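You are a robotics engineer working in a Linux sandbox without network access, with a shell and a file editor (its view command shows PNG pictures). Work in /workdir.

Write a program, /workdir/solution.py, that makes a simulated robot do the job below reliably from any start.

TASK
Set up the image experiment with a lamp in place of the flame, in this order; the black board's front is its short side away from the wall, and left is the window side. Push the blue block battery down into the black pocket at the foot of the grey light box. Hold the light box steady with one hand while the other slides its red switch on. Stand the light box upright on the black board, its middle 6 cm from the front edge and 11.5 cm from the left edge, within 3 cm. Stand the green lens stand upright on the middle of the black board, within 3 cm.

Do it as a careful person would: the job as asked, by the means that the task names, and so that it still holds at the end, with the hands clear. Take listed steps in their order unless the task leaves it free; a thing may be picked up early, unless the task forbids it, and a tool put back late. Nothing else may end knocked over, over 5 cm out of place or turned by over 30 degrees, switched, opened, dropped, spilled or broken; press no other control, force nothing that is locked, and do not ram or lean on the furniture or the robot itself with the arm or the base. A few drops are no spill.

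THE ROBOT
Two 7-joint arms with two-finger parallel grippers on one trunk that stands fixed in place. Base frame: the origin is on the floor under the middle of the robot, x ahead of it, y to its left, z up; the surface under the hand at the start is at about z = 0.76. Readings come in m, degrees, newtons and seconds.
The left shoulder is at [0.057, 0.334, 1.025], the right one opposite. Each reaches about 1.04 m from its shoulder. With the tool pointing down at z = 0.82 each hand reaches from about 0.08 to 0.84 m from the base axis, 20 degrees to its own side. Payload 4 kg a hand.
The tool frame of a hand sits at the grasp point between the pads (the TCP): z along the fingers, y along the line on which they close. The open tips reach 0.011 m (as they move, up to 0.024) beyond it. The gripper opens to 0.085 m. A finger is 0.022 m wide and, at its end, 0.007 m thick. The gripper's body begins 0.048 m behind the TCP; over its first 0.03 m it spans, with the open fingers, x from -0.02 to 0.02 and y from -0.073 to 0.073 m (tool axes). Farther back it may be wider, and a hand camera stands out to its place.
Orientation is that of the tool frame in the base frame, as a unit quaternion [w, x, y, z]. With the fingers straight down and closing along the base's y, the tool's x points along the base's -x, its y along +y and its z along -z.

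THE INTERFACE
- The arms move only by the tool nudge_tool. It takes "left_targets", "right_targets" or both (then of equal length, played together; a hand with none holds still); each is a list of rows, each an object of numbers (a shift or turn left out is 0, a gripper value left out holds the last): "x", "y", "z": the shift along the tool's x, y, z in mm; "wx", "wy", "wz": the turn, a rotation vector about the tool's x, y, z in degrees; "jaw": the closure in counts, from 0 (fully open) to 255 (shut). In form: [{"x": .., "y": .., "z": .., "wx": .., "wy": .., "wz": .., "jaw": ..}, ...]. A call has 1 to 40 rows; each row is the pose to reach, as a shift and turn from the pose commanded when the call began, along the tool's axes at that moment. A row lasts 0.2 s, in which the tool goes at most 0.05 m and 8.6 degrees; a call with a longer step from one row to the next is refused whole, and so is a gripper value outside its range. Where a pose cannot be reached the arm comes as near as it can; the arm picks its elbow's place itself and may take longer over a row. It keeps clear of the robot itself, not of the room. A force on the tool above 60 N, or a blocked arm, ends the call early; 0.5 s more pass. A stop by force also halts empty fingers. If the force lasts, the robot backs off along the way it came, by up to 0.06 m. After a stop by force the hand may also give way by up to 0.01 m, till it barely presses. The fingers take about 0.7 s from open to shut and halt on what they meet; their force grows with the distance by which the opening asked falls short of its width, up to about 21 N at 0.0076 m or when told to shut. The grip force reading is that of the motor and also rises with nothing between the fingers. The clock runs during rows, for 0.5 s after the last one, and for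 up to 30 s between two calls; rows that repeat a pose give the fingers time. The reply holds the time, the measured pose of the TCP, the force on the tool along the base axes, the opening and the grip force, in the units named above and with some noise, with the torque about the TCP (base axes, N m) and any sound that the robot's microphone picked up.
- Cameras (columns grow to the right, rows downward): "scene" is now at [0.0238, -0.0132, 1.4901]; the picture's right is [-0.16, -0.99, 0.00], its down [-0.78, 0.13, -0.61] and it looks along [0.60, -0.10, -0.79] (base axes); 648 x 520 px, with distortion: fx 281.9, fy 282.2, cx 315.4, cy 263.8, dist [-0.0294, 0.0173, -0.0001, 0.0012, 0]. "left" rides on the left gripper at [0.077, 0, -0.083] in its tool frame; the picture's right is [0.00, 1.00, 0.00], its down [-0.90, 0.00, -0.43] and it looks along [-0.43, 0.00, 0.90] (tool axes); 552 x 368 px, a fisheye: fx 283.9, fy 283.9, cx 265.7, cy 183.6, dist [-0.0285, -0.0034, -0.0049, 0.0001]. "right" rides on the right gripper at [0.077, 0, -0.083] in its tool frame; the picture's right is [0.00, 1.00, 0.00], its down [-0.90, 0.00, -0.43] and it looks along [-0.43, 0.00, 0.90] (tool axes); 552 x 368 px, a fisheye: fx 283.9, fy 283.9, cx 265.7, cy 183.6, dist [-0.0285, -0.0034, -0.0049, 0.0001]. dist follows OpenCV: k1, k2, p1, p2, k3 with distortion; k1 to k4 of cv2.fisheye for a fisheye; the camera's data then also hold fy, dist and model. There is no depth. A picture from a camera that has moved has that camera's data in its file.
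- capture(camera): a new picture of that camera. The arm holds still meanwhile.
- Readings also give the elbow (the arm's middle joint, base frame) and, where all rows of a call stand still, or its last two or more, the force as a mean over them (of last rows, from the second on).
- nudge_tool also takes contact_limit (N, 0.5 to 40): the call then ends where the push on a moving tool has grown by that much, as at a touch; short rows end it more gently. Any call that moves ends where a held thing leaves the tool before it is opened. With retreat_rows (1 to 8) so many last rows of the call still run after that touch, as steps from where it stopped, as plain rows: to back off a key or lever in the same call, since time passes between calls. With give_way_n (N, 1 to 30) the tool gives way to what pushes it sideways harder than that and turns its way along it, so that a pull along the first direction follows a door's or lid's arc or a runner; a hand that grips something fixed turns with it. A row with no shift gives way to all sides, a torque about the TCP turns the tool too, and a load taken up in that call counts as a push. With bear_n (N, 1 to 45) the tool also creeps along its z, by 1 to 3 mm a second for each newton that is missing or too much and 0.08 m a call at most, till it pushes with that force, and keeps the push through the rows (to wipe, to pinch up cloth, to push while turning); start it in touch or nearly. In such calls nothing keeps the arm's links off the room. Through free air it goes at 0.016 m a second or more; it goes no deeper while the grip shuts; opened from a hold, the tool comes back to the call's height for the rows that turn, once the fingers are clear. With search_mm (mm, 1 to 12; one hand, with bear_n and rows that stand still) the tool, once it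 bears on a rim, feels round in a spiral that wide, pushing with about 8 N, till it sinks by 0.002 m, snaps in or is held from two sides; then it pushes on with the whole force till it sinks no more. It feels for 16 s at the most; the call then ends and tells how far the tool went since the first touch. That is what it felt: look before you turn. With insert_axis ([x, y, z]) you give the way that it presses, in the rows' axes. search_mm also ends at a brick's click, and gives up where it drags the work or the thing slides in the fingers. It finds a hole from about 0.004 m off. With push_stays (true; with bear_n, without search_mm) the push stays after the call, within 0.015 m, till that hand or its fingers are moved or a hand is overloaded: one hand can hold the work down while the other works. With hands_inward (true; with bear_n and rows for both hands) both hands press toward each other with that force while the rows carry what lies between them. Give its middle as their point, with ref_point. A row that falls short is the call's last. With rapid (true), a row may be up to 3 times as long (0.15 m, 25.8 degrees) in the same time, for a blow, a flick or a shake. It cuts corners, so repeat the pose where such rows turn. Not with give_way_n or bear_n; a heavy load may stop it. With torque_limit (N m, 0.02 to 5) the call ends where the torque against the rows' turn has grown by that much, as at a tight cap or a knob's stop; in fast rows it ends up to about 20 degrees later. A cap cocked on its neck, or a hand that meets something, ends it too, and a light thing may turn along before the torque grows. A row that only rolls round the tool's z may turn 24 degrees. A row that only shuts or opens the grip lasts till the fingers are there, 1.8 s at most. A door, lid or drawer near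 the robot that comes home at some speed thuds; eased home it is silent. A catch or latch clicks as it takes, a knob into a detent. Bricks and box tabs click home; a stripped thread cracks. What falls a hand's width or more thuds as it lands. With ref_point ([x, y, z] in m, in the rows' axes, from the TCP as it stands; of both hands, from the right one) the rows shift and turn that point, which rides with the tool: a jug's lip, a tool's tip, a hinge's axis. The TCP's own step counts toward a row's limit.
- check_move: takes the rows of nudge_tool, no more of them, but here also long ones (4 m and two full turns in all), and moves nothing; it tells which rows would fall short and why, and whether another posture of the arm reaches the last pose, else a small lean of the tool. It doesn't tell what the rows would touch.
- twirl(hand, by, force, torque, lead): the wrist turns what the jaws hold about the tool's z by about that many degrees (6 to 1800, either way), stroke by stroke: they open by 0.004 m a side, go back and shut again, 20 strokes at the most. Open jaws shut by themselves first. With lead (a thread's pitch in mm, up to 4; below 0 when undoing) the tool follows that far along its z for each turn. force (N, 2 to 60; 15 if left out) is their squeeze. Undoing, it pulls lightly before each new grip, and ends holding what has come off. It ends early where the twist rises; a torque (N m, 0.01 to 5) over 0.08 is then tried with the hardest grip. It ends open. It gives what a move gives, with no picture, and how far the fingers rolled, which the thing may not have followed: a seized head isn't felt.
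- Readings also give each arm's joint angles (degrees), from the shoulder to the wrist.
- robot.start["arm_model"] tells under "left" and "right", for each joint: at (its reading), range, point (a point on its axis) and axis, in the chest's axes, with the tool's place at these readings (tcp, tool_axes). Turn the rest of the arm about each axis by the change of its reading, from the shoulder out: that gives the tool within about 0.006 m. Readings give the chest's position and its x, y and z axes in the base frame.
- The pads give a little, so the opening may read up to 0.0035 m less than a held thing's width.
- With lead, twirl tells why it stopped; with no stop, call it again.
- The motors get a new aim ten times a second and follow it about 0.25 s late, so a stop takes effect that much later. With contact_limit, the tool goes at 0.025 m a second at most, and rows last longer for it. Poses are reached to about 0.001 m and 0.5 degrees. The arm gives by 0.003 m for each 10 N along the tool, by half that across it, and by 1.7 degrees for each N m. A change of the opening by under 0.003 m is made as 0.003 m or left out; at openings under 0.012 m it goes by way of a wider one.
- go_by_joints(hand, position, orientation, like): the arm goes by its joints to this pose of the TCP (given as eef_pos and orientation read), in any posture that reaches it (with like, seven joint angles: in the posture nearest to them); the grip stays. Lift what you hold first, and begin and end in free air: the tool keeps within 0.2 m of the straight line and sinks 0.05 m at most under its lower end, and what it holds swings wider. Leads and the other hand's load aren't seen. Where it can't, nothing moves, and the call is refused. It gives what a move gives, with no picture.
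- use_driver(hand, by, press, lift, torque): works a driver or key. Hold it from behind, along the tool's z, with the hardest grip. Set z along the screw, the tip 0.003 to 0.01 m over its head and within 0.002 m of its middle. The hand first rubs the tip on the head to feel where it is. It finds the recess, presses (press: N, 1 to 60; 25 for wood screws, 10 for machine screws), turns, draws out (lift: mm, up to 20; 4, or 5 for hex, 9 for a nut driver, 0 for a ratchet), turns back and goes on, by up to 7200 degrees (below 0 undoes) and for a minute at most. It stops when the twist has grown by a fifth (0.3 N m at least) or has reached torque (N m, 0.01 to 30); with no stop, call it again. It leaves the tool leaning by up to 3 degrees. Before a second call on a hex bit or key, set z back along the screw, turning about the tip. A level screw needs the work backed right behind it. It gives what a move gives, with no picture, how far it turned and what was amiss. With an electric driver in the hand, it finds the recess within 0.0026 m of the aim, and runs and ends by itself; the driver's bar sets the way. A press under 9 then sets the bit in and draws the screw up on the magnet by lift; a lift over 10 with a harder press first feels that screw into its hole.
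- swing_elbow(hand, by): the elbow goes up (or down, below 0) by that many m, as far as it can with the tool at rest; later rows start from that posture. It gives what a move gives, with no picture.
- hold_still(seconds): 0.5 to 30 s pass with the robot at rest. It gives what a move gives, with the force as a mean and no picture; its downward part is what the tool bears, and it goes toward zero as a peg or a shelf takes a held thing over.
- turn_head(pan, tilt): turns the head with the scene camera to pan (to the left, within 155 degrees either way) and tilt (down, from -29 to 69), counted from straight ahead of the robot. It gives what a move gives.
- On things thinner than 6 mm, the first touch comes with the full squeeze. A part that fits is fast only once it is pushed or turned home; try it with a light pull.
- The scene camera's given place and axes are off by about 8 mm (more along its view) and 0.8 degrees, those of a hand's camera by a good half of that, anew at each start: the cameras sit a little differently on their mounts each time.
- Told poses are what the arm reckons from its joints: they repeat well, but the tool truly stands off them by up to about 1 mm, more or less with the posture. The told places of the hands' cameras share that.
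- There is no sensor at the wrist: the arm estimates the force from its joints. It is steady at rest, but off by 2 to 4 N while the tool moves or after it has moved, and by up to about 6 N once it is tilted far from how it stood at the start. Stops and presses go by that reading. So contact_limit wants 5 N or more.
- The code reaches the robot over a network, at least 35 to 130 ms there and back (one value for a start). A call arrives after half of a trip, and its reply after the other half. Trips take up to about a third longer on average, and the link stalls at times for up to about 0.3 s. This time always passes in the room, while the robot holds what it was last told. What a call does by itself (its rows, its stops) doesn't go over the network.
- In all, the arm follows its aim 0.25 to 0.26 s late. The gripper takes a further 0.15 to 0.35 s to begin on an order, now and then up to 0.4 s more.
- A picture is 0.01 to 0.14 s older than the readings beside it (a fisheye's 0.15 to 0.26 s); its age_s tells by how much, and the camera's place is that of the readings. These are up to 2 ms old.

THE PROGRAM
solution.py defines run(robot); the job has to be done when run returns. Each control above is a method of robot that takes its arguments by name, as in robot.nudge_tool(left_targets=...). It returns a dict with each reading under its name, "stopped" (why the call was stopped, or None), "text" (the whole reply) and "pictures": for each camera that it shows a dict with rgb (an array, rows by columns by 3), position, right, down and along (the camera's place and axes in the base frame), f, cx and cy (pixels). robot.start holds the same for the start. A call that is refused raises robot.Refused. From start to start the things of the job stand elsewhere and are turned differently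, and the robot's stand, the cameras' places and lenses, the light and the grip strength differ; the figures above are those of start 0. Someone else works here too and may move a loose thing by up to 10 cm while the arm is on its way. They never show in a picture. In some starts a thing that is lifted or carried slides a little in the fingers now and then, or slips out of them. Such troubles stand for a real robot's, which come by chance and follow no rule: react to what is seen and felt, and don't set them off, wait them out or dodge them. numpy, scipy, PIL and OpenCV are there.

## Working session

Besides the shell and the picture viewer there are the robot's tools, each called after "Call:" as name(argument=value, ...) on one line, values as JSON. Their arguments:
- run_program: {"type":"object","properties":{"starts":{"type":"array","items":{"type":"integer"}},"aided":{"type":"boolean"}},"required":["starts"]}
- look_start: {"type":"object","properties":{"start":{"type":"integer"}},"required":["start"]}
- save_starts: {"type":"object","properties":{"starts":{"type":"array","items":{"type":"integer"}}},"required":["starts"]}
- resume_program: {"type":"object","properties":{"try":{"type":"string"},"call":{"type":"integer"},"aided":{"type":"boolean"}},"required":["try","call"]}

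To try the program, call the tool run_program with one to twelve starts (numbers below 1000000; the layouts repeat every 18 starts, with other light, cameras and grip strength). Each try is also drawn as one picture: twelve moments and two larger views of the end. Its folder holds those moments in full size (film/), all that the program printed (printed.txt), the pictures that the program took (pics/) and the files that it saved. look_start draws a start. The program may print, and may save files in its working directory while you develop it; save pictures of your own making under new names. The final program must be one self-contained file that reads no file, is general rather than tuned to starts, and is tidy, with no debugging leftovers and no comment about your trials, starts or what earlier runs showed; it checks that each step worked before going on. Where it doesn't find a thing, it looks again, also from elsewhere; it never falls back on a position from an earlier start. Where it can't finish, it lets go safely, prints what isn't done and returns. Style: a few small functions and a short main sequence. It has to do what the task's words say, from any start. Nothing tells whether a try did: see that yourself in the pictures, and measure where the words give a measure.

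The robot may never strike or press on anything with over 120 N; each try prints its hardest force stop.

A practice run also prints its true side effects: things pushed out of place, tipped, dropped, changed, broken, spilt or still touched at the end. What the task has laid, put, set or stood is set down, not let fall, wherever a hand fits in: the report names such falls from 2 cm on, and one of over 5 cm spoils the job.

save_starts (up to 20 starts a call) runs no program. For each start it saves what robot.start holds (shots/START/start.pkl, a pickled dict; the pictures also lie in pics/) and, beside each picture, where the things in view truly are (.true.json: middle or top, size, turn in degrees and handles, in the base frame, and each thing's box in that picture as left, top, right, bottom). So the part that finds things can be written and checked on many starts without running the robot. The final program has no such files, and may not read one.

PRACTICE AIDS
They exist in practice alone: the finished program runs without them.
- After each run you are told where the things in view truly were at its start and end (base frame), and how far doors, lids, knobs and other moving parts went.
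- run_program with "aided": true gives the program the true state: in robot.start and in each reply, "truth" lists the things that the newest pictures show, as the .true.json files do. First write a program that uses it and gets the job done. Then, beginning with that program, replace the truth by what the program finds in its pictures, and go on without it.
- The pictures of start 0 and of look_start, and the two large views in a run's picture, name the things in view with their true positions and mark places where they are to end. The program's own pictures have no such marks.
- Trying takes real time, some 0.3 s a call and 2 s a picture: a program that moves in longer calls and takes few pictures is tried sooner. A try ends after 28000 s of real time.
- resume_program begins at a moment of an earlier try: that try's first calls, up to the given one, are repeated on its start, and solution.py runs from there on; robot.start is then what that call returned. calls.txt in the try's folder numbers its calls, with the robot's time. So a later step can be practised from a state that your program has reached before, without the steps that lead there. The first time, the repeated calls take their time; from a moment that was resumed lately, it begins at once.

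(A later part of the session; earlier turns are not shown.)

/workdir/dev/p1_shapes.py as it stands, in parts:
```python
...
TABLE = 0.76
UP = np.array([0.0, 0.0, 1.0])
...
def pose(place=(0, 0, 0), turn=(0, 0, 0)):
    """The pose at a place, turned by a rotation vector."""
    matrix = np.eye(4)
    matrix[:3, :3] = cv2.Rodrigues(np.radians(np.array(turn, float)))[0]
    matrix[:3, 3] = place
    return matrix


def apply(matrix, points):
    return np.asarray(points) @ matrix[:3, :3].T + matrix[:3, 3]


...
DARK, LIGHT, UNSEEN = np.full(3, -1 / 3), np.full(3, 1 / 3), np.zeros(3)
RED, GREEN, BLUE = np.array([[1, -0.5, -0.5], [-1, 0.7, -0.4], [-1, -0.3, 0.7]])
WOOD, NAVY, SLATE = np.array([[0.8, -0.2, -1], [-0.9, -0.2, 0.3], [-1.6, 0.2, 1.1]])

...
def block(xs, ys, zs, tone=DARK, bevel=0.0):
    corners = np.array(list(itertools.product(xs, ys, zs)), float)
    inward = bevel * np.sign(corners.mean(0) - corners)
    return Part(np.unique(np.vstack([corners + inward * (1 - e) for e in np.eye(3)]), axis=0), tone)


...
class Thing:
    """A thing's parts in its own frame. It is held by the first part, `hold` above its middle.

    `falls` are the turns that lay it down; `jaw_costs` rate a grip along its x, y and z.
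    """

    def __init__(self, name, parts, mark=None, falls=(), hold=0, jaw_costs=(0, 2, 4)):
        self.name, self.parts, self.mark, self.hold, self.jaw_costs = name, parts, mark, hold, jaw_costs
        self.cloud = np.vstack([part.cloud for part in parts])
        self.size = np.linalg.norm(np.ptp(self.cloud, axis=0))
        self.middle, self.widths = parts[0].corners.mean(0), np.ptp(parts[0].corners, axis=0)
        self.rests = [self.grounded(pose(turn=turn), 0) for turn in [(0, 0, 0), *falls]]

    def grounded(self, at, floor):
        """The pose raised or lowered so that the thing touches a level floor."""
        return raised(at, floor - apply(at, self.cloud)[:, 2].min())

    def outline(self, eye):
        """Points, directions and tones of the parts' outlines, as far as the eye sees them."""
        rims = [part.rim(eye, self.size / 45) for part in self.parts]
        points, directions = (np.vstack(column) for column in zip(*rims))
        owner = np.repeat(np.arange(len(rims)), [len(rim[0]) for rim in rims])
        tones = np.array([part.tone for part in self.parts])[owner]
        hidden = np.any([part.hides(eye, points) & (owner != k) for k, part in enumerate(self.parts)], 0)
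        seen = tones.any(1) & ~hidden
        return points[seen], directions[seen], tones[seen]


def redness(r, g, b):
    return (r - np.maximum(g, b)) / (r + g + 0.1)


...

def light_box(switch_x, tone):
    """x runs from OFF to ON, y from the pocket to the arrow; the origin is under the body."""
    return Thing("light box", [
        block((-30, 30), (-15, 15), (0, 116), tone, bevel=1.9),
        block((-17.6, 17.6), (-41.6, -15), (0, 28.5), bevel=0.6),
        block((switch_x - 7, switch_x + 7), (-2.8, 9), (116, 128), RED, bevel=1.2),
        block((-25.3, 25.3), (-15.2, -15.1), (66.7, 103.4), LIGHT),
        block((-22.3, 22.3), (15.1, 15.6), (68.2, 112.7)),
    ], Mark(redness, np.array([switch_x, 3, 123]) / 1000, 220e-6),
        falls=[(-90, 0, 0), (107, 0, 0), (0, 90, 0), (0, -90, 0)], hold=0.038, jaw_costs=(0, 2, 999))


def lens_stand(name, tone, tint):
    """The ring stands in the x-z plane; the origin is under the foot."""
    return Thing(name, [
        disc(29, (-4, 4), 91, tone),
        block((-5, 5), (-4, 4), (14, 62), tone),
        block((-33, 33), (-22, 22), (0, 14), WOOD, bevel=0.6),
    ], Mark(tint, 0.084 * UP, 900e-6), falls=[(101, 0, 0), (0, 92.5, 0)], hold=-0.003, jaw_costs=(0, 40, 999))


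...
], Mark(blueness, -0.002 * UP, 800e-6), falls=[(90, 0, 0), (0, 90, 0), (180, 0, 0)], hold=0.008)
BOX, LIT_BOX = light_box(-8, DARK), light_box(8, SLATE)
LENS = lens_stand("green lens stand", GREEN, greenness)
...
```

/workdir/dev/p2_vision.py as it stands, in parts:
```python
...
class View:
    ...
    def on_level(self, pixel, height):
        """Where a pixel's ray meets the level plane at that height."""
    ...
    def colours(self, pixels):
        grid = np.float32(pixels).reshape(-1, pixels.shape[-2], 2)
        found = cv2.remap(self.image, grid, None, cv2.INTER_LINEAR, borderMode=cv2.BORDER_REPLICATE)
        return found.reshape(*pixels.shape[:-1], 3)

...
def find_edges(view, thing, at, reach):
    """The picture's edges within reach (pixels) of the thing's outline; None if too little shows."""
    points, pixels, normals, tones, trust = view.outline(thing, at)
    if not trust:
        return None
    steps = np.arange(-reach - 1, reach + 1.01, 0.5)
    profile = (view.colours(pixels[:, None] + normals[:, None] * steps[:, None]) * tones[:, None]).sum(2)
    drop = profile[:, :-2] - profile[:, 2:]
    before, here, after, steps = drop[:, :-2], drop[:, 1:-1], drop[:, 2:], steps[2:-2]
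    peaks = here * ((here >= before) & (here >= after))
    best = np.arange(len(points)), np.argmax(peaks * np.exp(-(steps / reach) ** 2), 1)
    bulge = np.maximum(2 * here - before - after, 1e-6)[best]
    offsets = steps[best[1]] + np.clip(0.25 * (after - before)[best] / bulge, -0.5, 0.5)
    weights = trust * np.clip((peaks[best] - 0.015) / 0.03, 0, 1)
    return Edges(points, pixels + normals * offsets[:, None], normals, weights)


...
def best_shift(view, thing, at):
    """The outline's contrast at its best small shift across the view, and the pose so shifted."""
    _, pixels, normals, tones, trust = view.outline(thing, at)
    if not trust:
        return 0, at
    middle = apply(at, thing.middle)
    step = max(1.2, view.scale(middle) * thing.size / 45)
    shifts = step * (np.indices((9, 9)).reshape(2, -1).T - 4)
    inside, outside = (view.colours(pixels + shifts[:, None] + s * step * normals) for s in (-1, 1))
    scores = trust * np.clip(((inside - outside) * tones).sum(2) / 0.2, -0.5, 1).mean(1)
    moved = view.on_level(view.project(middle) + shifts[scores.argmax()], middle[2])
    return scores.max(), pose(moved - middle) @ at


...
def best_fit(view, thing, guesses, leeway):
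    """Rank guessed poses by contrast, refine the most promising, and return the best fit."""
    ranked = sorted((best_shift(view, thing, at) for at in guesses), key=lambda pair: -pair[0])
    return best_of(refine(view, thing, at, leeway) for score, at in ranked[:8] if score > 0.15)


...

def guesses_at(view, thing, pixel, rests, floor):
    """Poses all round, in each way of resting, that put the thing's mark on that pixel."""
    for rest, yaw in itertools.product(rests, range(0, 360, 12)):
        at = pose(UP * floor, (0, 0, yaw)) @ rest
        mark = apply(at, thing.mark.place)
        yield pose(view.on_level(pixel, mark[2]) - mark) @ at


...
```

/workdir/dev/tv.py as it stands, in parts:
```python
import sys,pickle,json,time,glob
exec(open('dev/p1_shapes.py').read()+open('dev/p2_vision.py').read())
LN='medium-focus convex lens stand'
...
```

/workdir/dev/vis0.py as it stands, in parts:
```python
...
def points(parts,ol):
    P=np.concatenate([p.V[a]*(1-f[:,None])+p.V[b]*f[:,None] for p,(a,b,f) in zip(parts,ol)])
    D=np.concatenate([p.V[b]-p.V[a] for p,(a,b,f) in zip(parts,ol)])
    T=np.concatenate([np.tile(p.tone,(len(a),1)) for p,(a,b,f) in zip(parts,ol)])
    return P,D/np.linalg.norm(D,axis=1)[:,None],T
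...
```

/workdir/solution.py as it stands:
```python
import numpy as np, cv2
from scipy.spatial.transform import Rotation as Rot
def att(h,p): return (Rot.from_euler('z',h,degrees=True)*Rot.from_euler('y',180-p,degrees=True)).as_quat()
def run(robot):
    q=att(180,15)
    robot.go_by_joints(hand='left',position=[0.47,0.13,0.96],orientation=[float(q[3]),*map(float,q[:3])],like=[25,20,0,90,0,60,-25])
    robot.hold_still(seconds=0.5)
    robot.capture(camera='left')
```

View /workdir/start0/pics/000_scene.png

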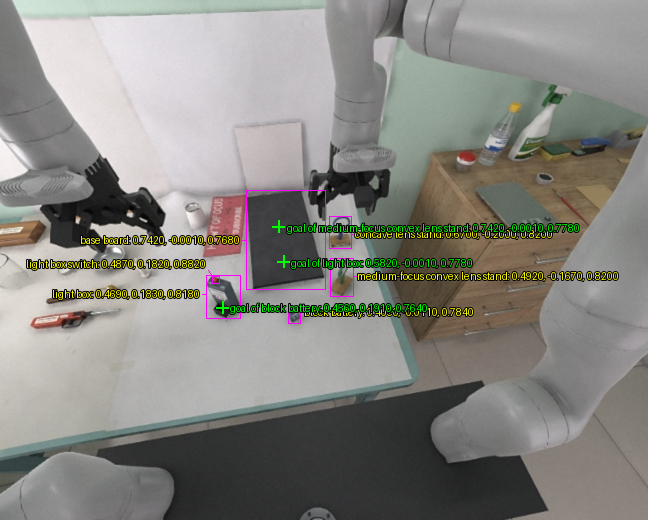

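View /tmp/a.png

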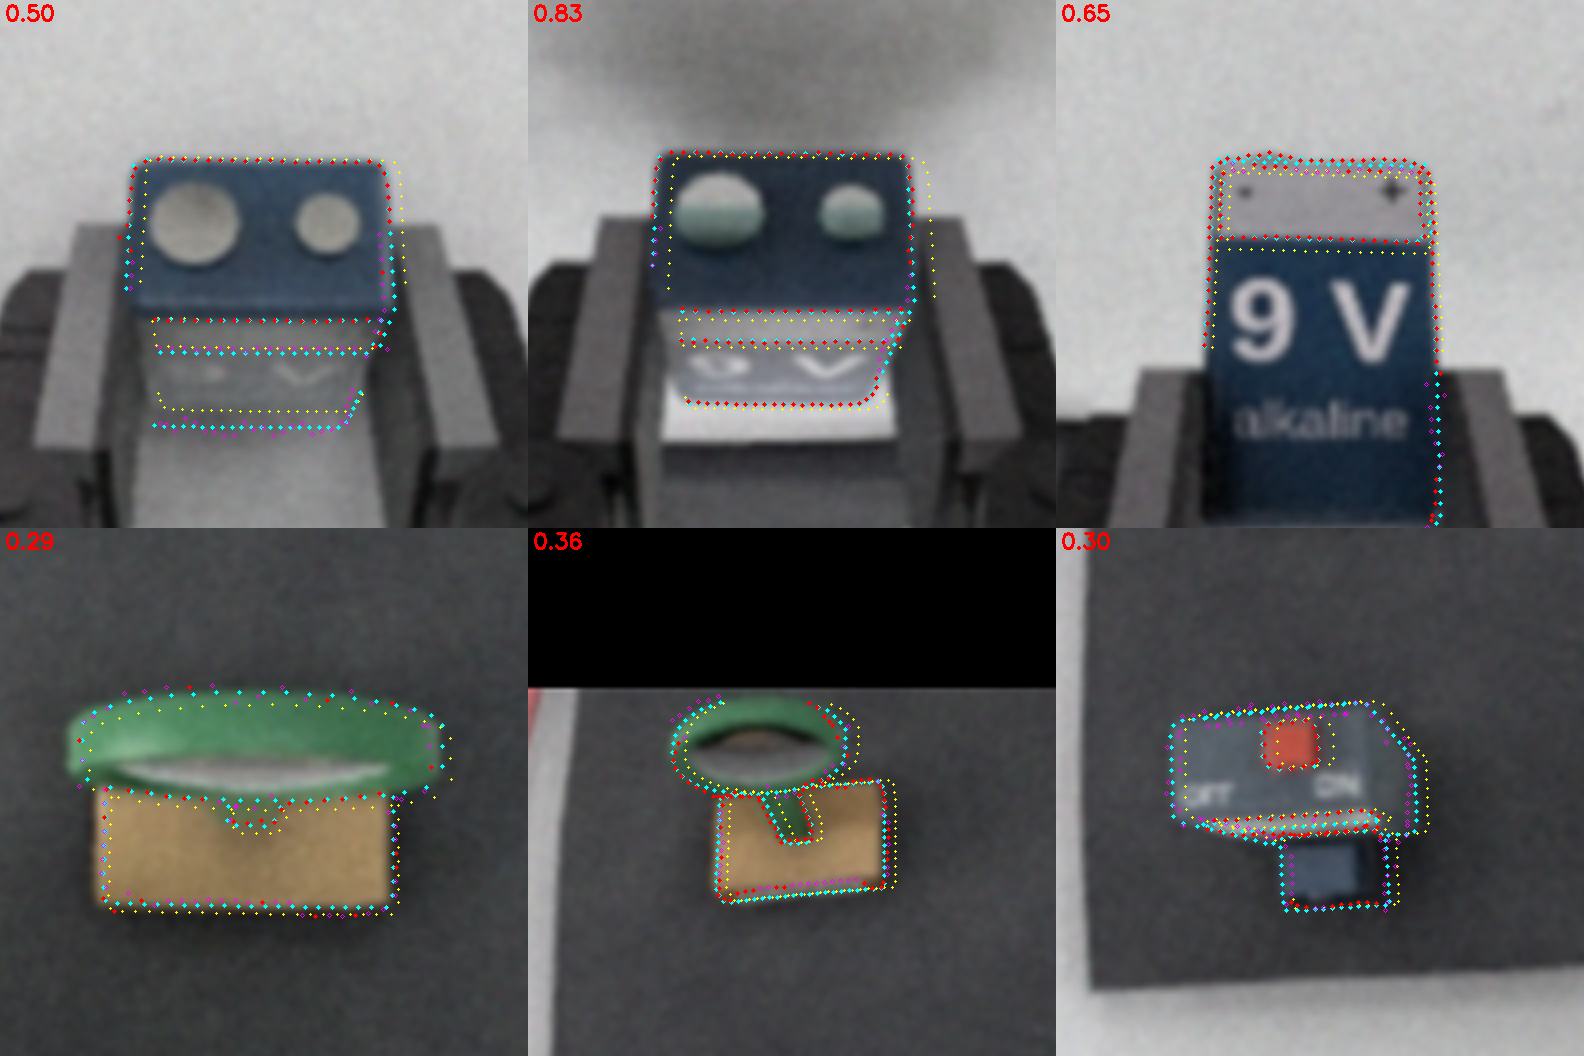

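```bash
cd /workdir; time python dev/tv.py 006_start3 | cut -c1-260; python - <<'E'
import pickle
L=pickle.load(open('runs/006_start3/log.pkl','rb'))
print([(i,l['side'][0],l['tag'][:8]) for i,l in enumerate(L)])
for t in L[0]['truth']: print(t)
E
```

```text
calib [np.float64(0.86), np.float64(0.88), np.float64(0.56), np.float64(0.88), np.float64(0.75)] [-5.8 -2.6 -0.8] [-0.12  0.52 -0.91]  -1.4  -1.4   0.4 r 0.9 [np.float64(0.85), np.float64(0.87), np.float64(0.54), np.float64(0.88), np.float64(0.77)]
 0 bat  q0.76  -0.6   5.5  -0.1 r 1.5 P0.00
 1 bat  q0.70  -1.2   3.6  -0.1 r 1.0 P0.00 | lig  q0.77  -0.5   5.7   0.1 r 0.2 | bla  q0.71   2.6   6.4  -0.3 r 0.3
 2 bat  q0.70  -0.9   2.5  -0.1 r 0.9 P0.00 | lig  q0.84  -0.8   4.6  -0.0 r 0.5 | bla  q0.76   2.9   5.9  -0.3 r 0.5
 3 bat  q0.88  -0.6   1.9   0.3 r 0.8 P0.16
 4 bat* q0.87  -1.6   0.9  -1.4 r 1.5 P0.16
 5 bat* q0.87   0.2   1.9  -1.0 r 1.3 P0.00
 6 bat  q0.81  -0.4  -2.0  -0.4 r 1.3 P0.00
12 bat  q0.54   0.3  -2.7  -0.3 r 3.9 P0.00 | lig  q0.86  -1.7  -1.2  -0.6 r 0.8 | gre  q0.87   3.1  -0.7   0.0 r 0.8
13 bat  q0.62  -0.9  -3.2  -0.3 r 0.4 P0.00 | lig  q0.87  -1.0  -1.5  -0.1 r 0.7
14 bat  q0.79  -0.5  -0.1  -0.0 r 2.1 P0.00 | lig  q0.55  -1.8   1.5  -0.4 r 1.0 | bla  q0.79   3.0   6.3  -0.3 r 0.7
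15 bat  q0.47  -0.2  -3.7  -0.1 r 3.4 P0.00 | lig  q0.89  -1.1  -1.4  -0.1 r 1.3
16 bat  q0.85   1.4  -5.4  -0.2 r 0.8 P0.00 | lig  q0.76  -1.3  -1.4   0.4 r 1.2 | gre  q0.79   9.8 -10.4   0.5 r 0.8 | bla  q0.77   7.6   0.4  -0.0 r 1.3
17 bat  q0.57  -0.8  -1.7  -0.2 r 0.7 P0.00 | lig  q0.77  -2.2   1.3   0.1 r 0.9
18 bat  q0.86   0.0  -1.7  -0.3 r 0.6 P0.00
19 bat* q0.51   1.7  -1.5   1.1 r 3.3 P0.00
20 bat* q0.52 -15.0  -2.8   4.8 r 6.5 P0.00 | lig  q0.58  -7.3  -3.0  -0.6 r 3.1 | bla  q0.81  -1.3  -2.6  -0.1 r 0.8
21 bat  q0.84  -1.1  -1.7  -1.3 r 0.3 P0.14 | lig  q0.76  -3.5  -1.6  -0.9 r 1.1 | gre  q0.78   3.1  -2.7   0.4 r 3.1 | bla  q0.76  -4.3  -2.1  -0.4 r 0.3
22 bat  q0.89  -1.4  -1.0   0.6 r 0.5 P0.11
23 bat  q0.77  -0.4  -1.7  -0.3 r 0.4 P0.18
24 bat* q0.73  -3.6  -1.6  -3.9 r10.0 P0.19
25 bat* q0.37   1.4  -0.6   1.9 r12.8 P0.01 | lig  q0.75  -4.2  -1.5  -1.3 r 0.2 | gre  q0.69   7.2  -5.5   1.0 r 2.0 | bla  q0.80   2.9  -1.7  -0.2 r 0.4
26 bat* q0.31  -2.3  -0.9   3.5 r20.8 P-0.01 | lig  q0.80  -2.5  -1.3  -1.0 r 0.8 | gre  q0.87   3.6  -2.7   0.3 r 1.5 | bla  q0.77   1.6   3.4  -0.2 r 0.1
27 bat* q0.30  -2.6  -0.7   3.9 r18.1 P0.01 | lig  q0.78  -2.1  -0.9  -0.5 r 1.1 | gre  q0.82   4.9  -4.1   0.8 r 0.8 | bla  q0.78   4.0   1.2  -0.2 r 0.4
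28 bat* q0.21  -3.1  -0.8   3.7 r18.5 P0.00 | lig  q0.71  -2.3  -2.1  -0.7 r 1.2 | gre  q0.84   5.2  -6.8   0.2 r 0.5 | bla  q0.83   3.0   2.9  -0.1 r 1.2
29 gre  q0.00 -6225.4 8118.9 -270.6 r 3.0 | bla  q0.81   5.2   4.7   0.0 r 1.6
30 bat  q0.29   3.5  -3.0   0.1 r 2.2 P0.00 | lig  q0.82  -1.0  -1.3  -0.8 r 1.1 | gre  q0.81   7.3  -7.9   0.5 r 0.8 | bla  q0.80   4.2   3.9  -0.0 r 1.5
31 bat  q0.49   1.1   0.4   0.0 r 2.6 P0.00 | lig  q0.83  -3.5  -2.0  -0.5 r 0.6 | gre  q0.81   2.4  -2.1  -0.2 r 1.0 | bla  q0.82  -0.6   2.2  -0.1 r 0.4
33 bat  q0.48   2.5   0.9   0.0 r 1.3 P0.00 | lig  q0.71  -2.2  -0.8  -0.3 r 0.5 | gre  q0.84   3.6  -3.7   0.0 r 0.7 | bla  q0.85   1.6   1.5  -0.0 r 0.3
34 bat  q0.46   3.3   1.4   0.0 r 3.6 P0.00 | lig  q0.74  -1.0  -1.1  -0.2 r 0.8 | gre  q0.87   4.5  -4.1   0.1 r 0.7
35 bat  q0.64   2.8   0.4   0.0 r 2.1 P0.00 | lig  q0.69  -1.2  -1.0  -0.3 r 0.3 | gre  q0.79   4.3  -4.0   0.0 r 0.2 | bla  q0.71   2.5   2.8  -0.0 r 0.6
36 lig  q0.53  -1.0   4.9  -0.1 r 0.7 | gre  q0.80   3.6   3.2   0.0 r 0.6
38 lig  q0.65  -2.1   4.7  -0.1 r 0.3 | gre  q0.79   2.8   3.9   0.0 r 0.7
43 lig  q0.38   0.7   7.9  -0.0 r 1.1 | gre  q0.69   2.0   3.5   0.4 r 0.6 | bla  q0.76   0.7   7.2  -0.0 r 0.4
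44 bat  q0.34   4.5   3.3  -0.0 r 1.0 P0.00 | lig  q0.51  -0.6   5.0  -0.0 r 0.8 | gre  q0.80   1.2   1.9   0.1 r 0.6 | bla  q0.91   0.0   5.2  -0.2 r 0.5
45 bat  q0.39   4.2   3.0   0.0 r 2.0 P0.00 | lig  q0.47  -1.1   5.3   0.1 r 0.6 | gre  q0.82   0.2   2.4   0.5 r 0.6 | bla  q0.88  -0.8   5.4  -0.4 r 0.4
46 lig  q0.36  -0.6   4.7   0.0 r 0.2 | gre* q0.80   1.0   2.2   1.5 r 1.0 | bla  q0.76  -0.9   5.2  -0.1 r 0.4
47 gre* q0.68   0.9   1.4   0.9 r 1.1 | bla  q0.94   1.4   1.8  -0.1 r 0.4
48 gre  q0.28   1.7   1.4   0.0 r 0.1 | bla  q0.90   1.2   2.5  -0.1 r 0.3
49 bat  q0.50   2.9  -1.8   0.0 r 4.8 P0.00 | lig  q0.30  -0.6   4.3  -0.1 r 1.0 | gre  q0.34   0.2   4.6  -0.0 r 0.1 | bla  q0.88  -1.1   4.3  -0.4 r 0.4
[(0, 'r', 'survey'), (1, 'r', 'block ba'), (2, 'r', 'block ba'), (3, 'r', 'block ba'), (4, 'r', 'held'), (5, 'r', 'held'), (6, 'r', 'block ba'), (7, 'l', 'light bo'), (8, 'l', 'light bo'), (9, 'l', 'light bo'), (10, 'l', 'held'), (11, 'l', 'held'), (12, 'r', 'light bo'), (13, 'r', 'light bo'), (14, 'r', 'light bo'), (15, 'r', 'light bo'), (16, 'r', 'light bo'), (17, 'r', 'block ba'), (18, 'r', 'block ba'), (19, 'r', 'held'), (20, 'r', 'held'), (21, 'r', 'block ba'), (22, 'r', 'block ba'), (23, 'r', 'block ba'), (24, 'r', 'held'), (25, 'r', 'held'), (26, 'r', 'held'), (27, 'r', 'held'), (28, 'r', 'held'), (29, 'r', 'held'), (30, 'r', 'in'), (31, 'r', 'light bo'), (32, 'l', 'light bo'), (33, 'r', 'light bo'), (34, 'r', 'switch'), (35, 'r', 'light bo'), (36, 'r', 'board'), (37, 'l', 'light bo'), (38, 'r', 'base boa'), (39, 'l', 'light bo'), (40, 'l', 'held'), (41, 'l', 'held'), (42, 'l', 'light bo'), (43, 'r', 'medium-f'), (44, 'r', 'medium-f'), (45, 'r', 'medium-f'), (46, 'r', 'held'), (47, 'r', 'held'), (48, 'r', 'medium-f'), (49, 'r', 'end')]
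{'name': 'block battery', 'centre': [0.438, 0.127, 0.784], 'size': [0.026, 0.018, 0.048], 'yaw': -28.0, 'tilt': 0, 'foot_top_z': [0.76, 0.808]}
{'name': 'light box battery well', 'top': [0.546, 0.204, 0.764], 'size': [0.03, 0.02], 'yaw': -79.0}
{'name': 'light box', 'centre': [0.561, 0.207, 0.818], 'size': [0.06, 0.057, 0.116], 'yaw': -79.0, 'tilt': 0, 'foot_top_z': [0.76, 0.876]}
{'name': 'light box switch', 'centre': [0.576, 0.218, 0.882], 'handles': [[0.576, 0.218, 0.882]], 'moves': 'slides', 'axis': [0.19, -0.98, 0.0], 'now': 0.0, 'shut_open': [0.0, 0.016]}
{'name': 'base board', 'centre': [0.789, -0.062, 0.768], 'size': [0.222, 0.433, 0.015], 'yaw': 93.0, 'tilt': 0, 'foot_top_z': [0.76, 0.775]}
{'name': 'medium-focus convex lens stand', 'centre': [0.55, -0.25, 0.82], 'size': [0.066, 0.044, 0.12], 'yaw': -90.0, 'tilt': 0, 'foot_top_z': [0.76, 0.88]}
{'name': 'lighter trigger', 'centre': [0.538, 0.566, 0.77], 'moves': 'slides', 'axis': [0.0, 1.0, 0.0], 'now': -0.0, 'shut_open': [0.0, 0.008]}
{'name': 'gas lighter', 'centre': [0.543, 0.551, 0.77], 'size': [0.227, 0.047, 0.02], 'yaw': -90.0, 'tilt': 0, 'foot_top_z': [0.76, 0.78]}
{'name': 'candle', 'centre': [0.68, 0.39, 0.804], 'size': [0.031, 0.031, 0.088], 'yaw': -70.0, 'tilt': 0, 'foot_top_z': [0.76, 0.847]}
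{'name': 'candle snuffer', 'centre': [0.629, 0.564, 0.774], 'size': [0.196, 0.026, 0.028], 'yaw': -86.0, 'tilt': 0, 'foot_top_z': [0.76, 0.788]}
real	0m4.117s
user	0m4.070s
sys	0m0.091s
```

```bash
cd /workdir; python - <<'E'
import re
p=open('dev/p2_vision.py').read()
p=p.replace('''    steps = np.arange(-reach - 1, reach + 1.01, 0.5)
''','''    steps = np.arange(-reach - 1.5, reach + 1.51, 0.5)
''').replace('''    drop = profile[:, :-2] - profile[:, 2:]
    before, here, after, steps = drop[:, :-2], drop[:, 1:-1], drop[:, 2:], steps[2:-2]''','''    drop = profile[:, :-4] - profile[:, 4:]
    before, here, after, steps = drop[:, :-2], drop[:, 1:-1], drop[:, 2:], steps[3:-3]''').replace("(peaks[best] - 0.015) / 0.03","(peaks[best] - 0.02) / 0.035")
p=p.replace('''        at = pose(UP * floor, (0, 0, yaw)) @ rest
        mark = apply(at, thing.mark.place)
        yield pose(view.on_level(pixel, mark[2]) - mark) @ at''','''        at = pose(turn=(0, 0, yaw)) @ rest
        mark = apply(at, thing.mark.place)
        height = floor(view.on_level(pixel, TABLE + mark[2])) + mark[2]
        yield pose(view.on_level(pixel, height) - mark) @ at''')
p=p.replace('''def guesses_at(view, thing, pixel, rests, floor):
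    """Poses all round, in each way of resting, that put the thing's mark on that pixel."""
    for rest, yaw in itertools.product(rests, range(0, 360, 12)):''','''def guesses_at(view, thing, pixel, rest, floor):
    """Poses all round, in one way of resting on the floor, that put the thing's mark on that pixel."""
    for yaw in range(0, 360, 12):''')
p=p.replace("for score, at in ranked[:8] if score > 0.15","for score, at in ranked[:5] if score > 0.15")
open('dev/p2_vision.py','w').write(p)
E
python dev/tv.py 006_start3 | cut -c1-200 | sed -n '1p;16,28p;38,50p'
```

```text
calib [np.float64(0.89), np.float64(0.89), np.float64(0.51), np.float64(0.88), np.float64(0.77)] [-5.8 -2.6 -0.9] [-0.14  0.53 -0.94]  -1.5  -1.4   0.4 r 0.9 [np.float64(0.87), np.float64(0.89), np.fl
19 bat* q0.60   0.1  -1.2  -0.4 r 0.8 P0.00
20 bat* q0.54 -15.1  -2.7   4.9 r 6.7 P0.00 | lig  q0.47 -17.0  -9.7  -0.2 r11.5 | bla  q0.85  -1.7  -2.1  -0.1 r 0.7
21 bat  q0.84  -1.4  -1.7  -1.3 r 0.2 P0.15 | lig  q0.74  -3.9  -1.7  -0.9 r 0.9 | gre  q0.78   3.5  -2.9   0.5 r 2.9 | bla  q0.78  -3.3  -1.7  -0.4 r 0.3
22 bat  q0.87  -1.4  -1.0   0.4 r 0.6 P0.10
23 bat  q0.78  -0.3  -1.6  -0.2 r 0.4 P0.17
24 bat* q0.78  -3.3  -1.5  -3.6 r10.4 P0.19
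25 bat* q0.39   1.0  -0.7   1.7 r10.9 P0.02 | lig  q0.74  -4.4  -1.5  -1.3 r 0.3 | gre  q0.68   8.4  -6.2   1.0 r 1.8 | bla  q0.78   3.7  -1.6  -0.1 r 0.4
26 bat* q0.32  -1.8  -0.9   3.3 r17.1 P-0.00 | lig  q0.81  -2.6  -1.3  -1.0 r 0.7 | gre  q0.85   3.8  -2.8   0.4 r 1.0 | bla  q0.74   1.8   2.4  -0.2 r 0.4
27 bat* q0.30   3.0  -1.2   0.7 r 7.3 P0.02 | lig  q0.77  -2.2  -0.9  -0.4 r 1.2 | gre  q0.82   5.2  -4.4   0.9 r 0.9 | bla  q0.80   4.2   1.6  -0.2 r 0.3
28 bat* q0.25  -2.3  -0.7   2.7 r23.6 P0.00 | lig  q0.74  -2.3  -2.1  -0.8 r 1.2 | gre  q0.82   5.8  -7.3   0.3 r 0.8 | bla  q0.83   3.2   2.7  -0.1 r 1.2
29 gre  q0.00 -6244.3 8115.5 -271.0 r 0.9 | bla  q0.80   5.9   4.5   0.0 r 1.6
30 bat  q0.35   3.7  -3.6   0.0 r 3.0 P0.00 | lig  q0.84  -1.1  -1.3  -0.7 r 1.2 | gre  q0.80   7.6  -8.3   0.5 r 0.9 | bla  q0.80   4.6   3.3  -0.0 r 1.5
31 bat  q0.49   1.1   0.6   0.0 r 1.8 P0.00 | lig  q0.83  -3.5  -2.0  -0.5 r 0.8 | gre  q0.85   2.6  -2.1  -0.1 r 0.6 | bla  q0.83  -0.5   2.3  -0.0 r 0.5
47 gre* q0.79   1.0   1.4   1.1 r 1.3 | bla  q0.94   1.4   1.7  -0.0 r 0.4
48 gre  q0.40   1.7   1.2   0.1 r 0.2 | bla  q0.90   1.1   2.5   0.0 r 0.4
49 bat  q0.50   3.1  -2.0   0.0 r 4.0 P0.00 | lig  q0.31  -0.6   4.2  -0.1 r 0.7 | gre  q0.46  -0.7   4.3  -0.0 r 0.8 | bla  q0.89  -1.2   4.4  -0.4 r 0.5
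```

```bash
cd /workdir; python - <<'E'
p=open('dev/p1_shapes.py').read()
p=p.replace('''WOOD, NAVY, SLATE = np.array([[0.8, -0.2, -1], [-0.9, -0.2, 0.3], [-1.6, 0.2, 1.1]])''','''WOOD, NAVY = np.array([[0.8, -0.2, -1], [-0.9, -0.2, 0.3]])''')
p=p.replace('''    `falls` are the turns that lay it down; `jaw_costs` rate a grip along its x, y and z.
    """

    def __init__(self, name, parts, mark=None, falls=(), hold=0, jaw_costs=(0, 2, 4)):
        self.name, self.parts, self.mark, self.hold, self.jaw_costs = name, parts, mark, hold, jaw_costs
''','''    `falls` are the turns that lay it down; `jaw_costs` rate a grip along its x, y and z;
    `on_black` tells whether it may also be lighter than what is behind it.
    """

    def __init__(self, name, parts, mark=None, falls=(), hold=0, jaw_costs=(0, 10, 20), on_black=False):
        self.name, self.parts, self.mark = name, parts, mark
        self.hold, self.jaw_costs, self.on_black = hold, jaw_costs, on_black
''')
p=p.replace('''        return points[seen], directions[seen], tones[seen]
''','''        return points[seen], directions[seen], tones[seen]

    def contrast(self, drops, tones):
        """How well drops of colour across the outline match its tones."""
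        return (drops * tones).sum(-1) + 2 * self.on_black * np.maximum(drops.mean(-1), 0)
''')
p=p.replace("def light_box(switch_x, tone):","def light_box(switch_x):").replace("block((-30, 30), (-15, 15), (0, 116), tone, bevel=1.9)","block((-30, 30), (-15, 15), (0, 116), bevel=1.9)")
p=p.replace("hold=0.038, jaw_costs=(0, 2, 999))","hold=0.038, jaw_costs=(0, 2, 999),\n        on_black=switch_x > 0)")
p=p.replace("hold=-0.003, jaw_costs=(0, 40, 999))","hold=-0.003, jaw_costs=(0, 80, 999),\n        on_black=True)")
p=p.replace("light_box(-8, DARK), light_box(8, SLATE)","light_box(-8), light_box(8)")
open('dev/p1_shapes.py','w').write(p)
p=open('dev/p2_vision.py').read()
p=p.replace('''    profile = (view.colours(pixels[:, None] + normals[:, None] * steps[:, None]) * tones[:, None]).sum(2)
    drop = profile[:, :-4] - profile[:, 4:]
''','''    profile = view.colours(pixels[:, None] + normals[:, None] * steps[:, None])
    drop = thing.contrast(profile[:, :-4] - profile[:, 4:], tones[:, None])
''')
p=p.replace("np.clip(((inside - outside) * tones).sum(2) / 0.2, -0.5, 1)","np.clip(thing.contrast(inside - outside, tones) / 0.2, -0.5, 1)")
open('dev/p2_vision.py','w').write(p)
E
python dev/tv.py 006_start3 | cut -c1-200 | sed -n '1p;32,42p'
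```

```text
calib [np.float64(0.89), np.float64(0.89), np.float64(0.51), np.float64(0.88), np.float64(0.77)] [-5.8 -2.6 -0.9] [-0.14  0.53 -0.94]  -1.5  -1.4   0.4 r 0.9 [np.float64(0.87), np.float64(0.89), np.fl
36 lig  q0.67  -1.2   5.1  -0.1 r 0.5 | gre  q0.88   3.7   3.0   0.0 r 0.8
38 lig  q0.76  -2.3   4.7  -0.1 r 0.2 | gre  q0.87   2.9   4.2   0.1 r 0.7
43 lig  q0.55   0.6   7.4   0.1 r 1.0 | gre  q0.73   1.7   3.6   0.2 r 0.2 | bla  q0.76   0.6   7.3   0.0 r 0.5
44 bat  q0.43   4.4   2.3  -0.0 r 0.1 P0.00 | lig  q0.58  -0.6   5.0  -0.0 r 0.8 | gre  q0.80   1.2   1.8   0.2 r 0.7 | bla  q0.91  -0.0   5.2  -0.2 r 0.5
45 bat  q0.46   4.2   2.7   0.0 r 1.7 P0.00 | lig  q0.51  -1.1   5.2   0.1 r 0.7 | gre  q0.87   0.6   2.3   0.2 r 0.8 | bla  q0.86  -0.9   5.5  -0.4 r 0.5
46 lig  q0.29   9.9  18.9   0.1 r 6.3 | gre* q0.91   0.9   2.3   1.8 r 0.9 | bla  q0.76  -1.0   5.3  -0.1 r 0.4
47 gre* q0.84   1.0   2.2   3.8 r 0.5 | bla  q0.94   1.4   1.7  -0.0 r 0.4
48 gre  q0.83   1.4   2.9   0.4 r 0.5 | bla  q0.90   1.1   2.5   0.0 r 0.4
49 bat  q0.50   3.1  -2.0   0.0 r 4.0 P0.00 | lig  q0.63  -0.8   4.0  -0.1 r 0.5 | gre  q0.81  -0.9   5.6   0.0 r 1.1 | bla  q0.89  -1.2   4.4  -0.4 r 0.5
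```

```bash
cd /workdir; ls runs/007_start3 runs/007_start3/pics | head -30; cat runs/007_start3/pics/$(ls runs/007_start3/pics | grep json | sed -n 5p) | head -c 900; echo; head -c 1500 runs/007_start3/calls.txt; du -sh runs; df -h /workdir | tail -1; cat dev/mkexp.py | head -30
```

```text
runs/007_start3:
calls.txt
film
film.png
log.pkl
pics
printed.txt
solution.py

runs/007_start3/pics:
000_left.json
000_left.png
000_right.json
000_right.png
000_scene.json
000_scene.png
005_right.json
005_right.png
007_right.json
007_right.png
009_right.json
009_right.png
012_right.json
012_right.png
015_right.json
015_right.png
019_right.json
019_right.png
026_right.json
026_right.png
{"position": [0.4733, 0.195, 1.0121], "right": [0.8851, -0.4654, -0.0007], "down": [-0.4202, -0.7999, 0.4286], "along": [-0.2, -0.379, -0.9035], "f": 283.9, "cx": 265.7, "cy": 183.6, "fy": 283.9, "dist": [-0.0285, -0.0034, -0.0049, 0.0001], "model": "fisheye", "age_s": 0.213}
1 1.6 s nudge_tool
2 6.6 s nudge_tool
3 8.0 s nudge_tool
4 8.1 s capture
5 10.5 s nudge_tool
6 10.6 s capture
7 11.6 s nudge_tool
8 11.6 s capture
9 12.8 s nudge_tool
10 12.9 s capture
11 13.9 s nudge_tool
12 15.1 s nudge_tool
13 15.1 s capture
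14 16.1 s nudge_tool
15 18.8 s nudge_tool
16 18.9 s capture
17 20.3 s nudge_tool
18 21.5 s nudge_tool
19 22.9 s nudge_tool
20 27.8 s nudge_tool
21 29.2 s nudge_tool
22 29.3 s capture
23 31.1 s nudge_tool
24 36.1 s nudge_tool
25 36.9 s nudge_tool
26 36.9 s capture
27 37.7 s nudge_tool
28 37.8 s capture
29 38.8 s nudge_tool
30 38.9 s capture
31 39.8 s nudge_tool
32 41.8 s nudge_tool
33 41.9 s capture
34 42.9 s nudge_tool
35 45.2 s nudge_tool
36 45.3 s capture
37 47.0 s nudge_tool
38 48.4 s nudge_tool
39 49.6 s nudge_tool
40 53.0 s nudge_tool
41 56.1 s nudge_tool
42 56.2 s capture
43 59.1 s nudge_tool
44 59.2 s capture
45 61.6 s nudge_tool
46 61.7 s capture
47 65.7 s nudge_tool
48 65.8 s capture
49 68.1 s nudge_tool
50 68.2 s capture
51 69.8 s nudge_tool
52 71.6 s nudge_tool
53 73.0 s nudge_tool
54 74.8 s nudge_tool
55 76.0 s nudge_tool
56 78.2 s nudge_tool
57 78.3 s capture
58 78.4 s capture
59 80.2 s nudge_tool
60 80.3 s capture
61 82.9 s nudge_tool
62 83.0 s capture
63 84.3 s nudge_tool
64 85.5 s nudge_tool
65 85.6 s capture
66 87.3 s nudge_tool
67 89.7 s go_by_joints
68 92.5 s go_by_joints
69 94.9 s nudge_tool
70 94.9 s capture
71 96.1 s nudge_tool
72 96.2 s capture
73 98.1 s nudge_tool
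74 100.0 s nudge_tool
75 100.1 s capture
76 102.452M	runs
/dev/vda        252G  1.9G   80G   3% /
src=open('dev/aided1.py').read()
src=src.replace("    flip=np.array([0.33,-0.03,TABLE])","    mode={405:'none',466:'reverse',438:'up'}[round(bat['centre'][0]*1000)]; print('MODE',mode)\n    flip=np.array([0.33,-0.03,TABLE])")
src=src.replace("        if h0<-270: h0+=180; h1=-180\n","        if h0<-270: h0+=180; h1=-180\n        if mode=='reverse': h1=-180-h1\n")
src=src.replace("R.move(c+U*0.05); R.grip(0)","R.move(c+U*0.035); R.grip(0)").replace("R.move(c+U*0.07,step=0.01); R.move(flip+U*0.07,h1,step=0.02)","R.move(c+U*0.047,step=0.01); R.move(flip+U*0.047,h1,step=0.02)").replace("R.move(flip+U*0.04,contact_limit=5)","R.move(flip+U*0.03,contact_limit=5)")
a=src.index("    # tip 1"); b=src.index("    R.move(work+[-0.09,-0.03,0.095]"); c=src.index("    R.move(work+[-0.04,-0.06,0.2],0,10)"); e=src.index("    L.move(work+[-0.02,0,0.16])")
ind=lambda t:''.join('    '+l+'\n' for l in t.splitlines())
new=src[:a]+"    if mode=='reverse':\n"+ind(src[a:b])+"""    if mode=='up':
        c=flip+[-0.001,0,0]
        R.move(c+[-0.01525,0,0.12],0,35); R.move(c+[-0.01525,0,0.055],step=0.02); R.grip(0); R.move(c+[-0.01525,0,0.095],step=0.02)
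    if mode!='none':
"""+ind(src[b:c])+"""    def joints(H,p,h,pitch):
        sg=1 if H.side=='left' else -1
        az=np.degrees(np.arctan2(p[1]-sg*0.334,p[0]-0.057)); q=Rot.from_matrix(attitude(h,pitch)).as_quat()
        import time; t0=time.time()
        rep=robot.go_by_joints(hand=H.side,position=list(map(float,p)),orientation=[float(q[3]),*map(float,q[:3])],like=[float(v) for v in (-sg*az,20,0,90,0,60,180-sg*(h-az))])
        H.heading=h; H.take(rep); H.log('joints %.1fs'%(time.time()-t0))
    R.move(R.p+U*0.15,0,0); joints(R,[0.35,-0.1,1.0],0,0); joints(L,[0.42,0.26,1.0],270,35)
"""+src[c:e]+"""    for rows in ([{'z':50}],[{'x':-900}],[{'wz':170},{'wz':-100}],[{'z':30},{'wy':100},{'y':400}]):
        rep=robot.check_move(right_targets=rows); print({k:v for k,v in rep.items() if k not in('pictures','truth')})
"""
open('solution.py','w').write(new)
```

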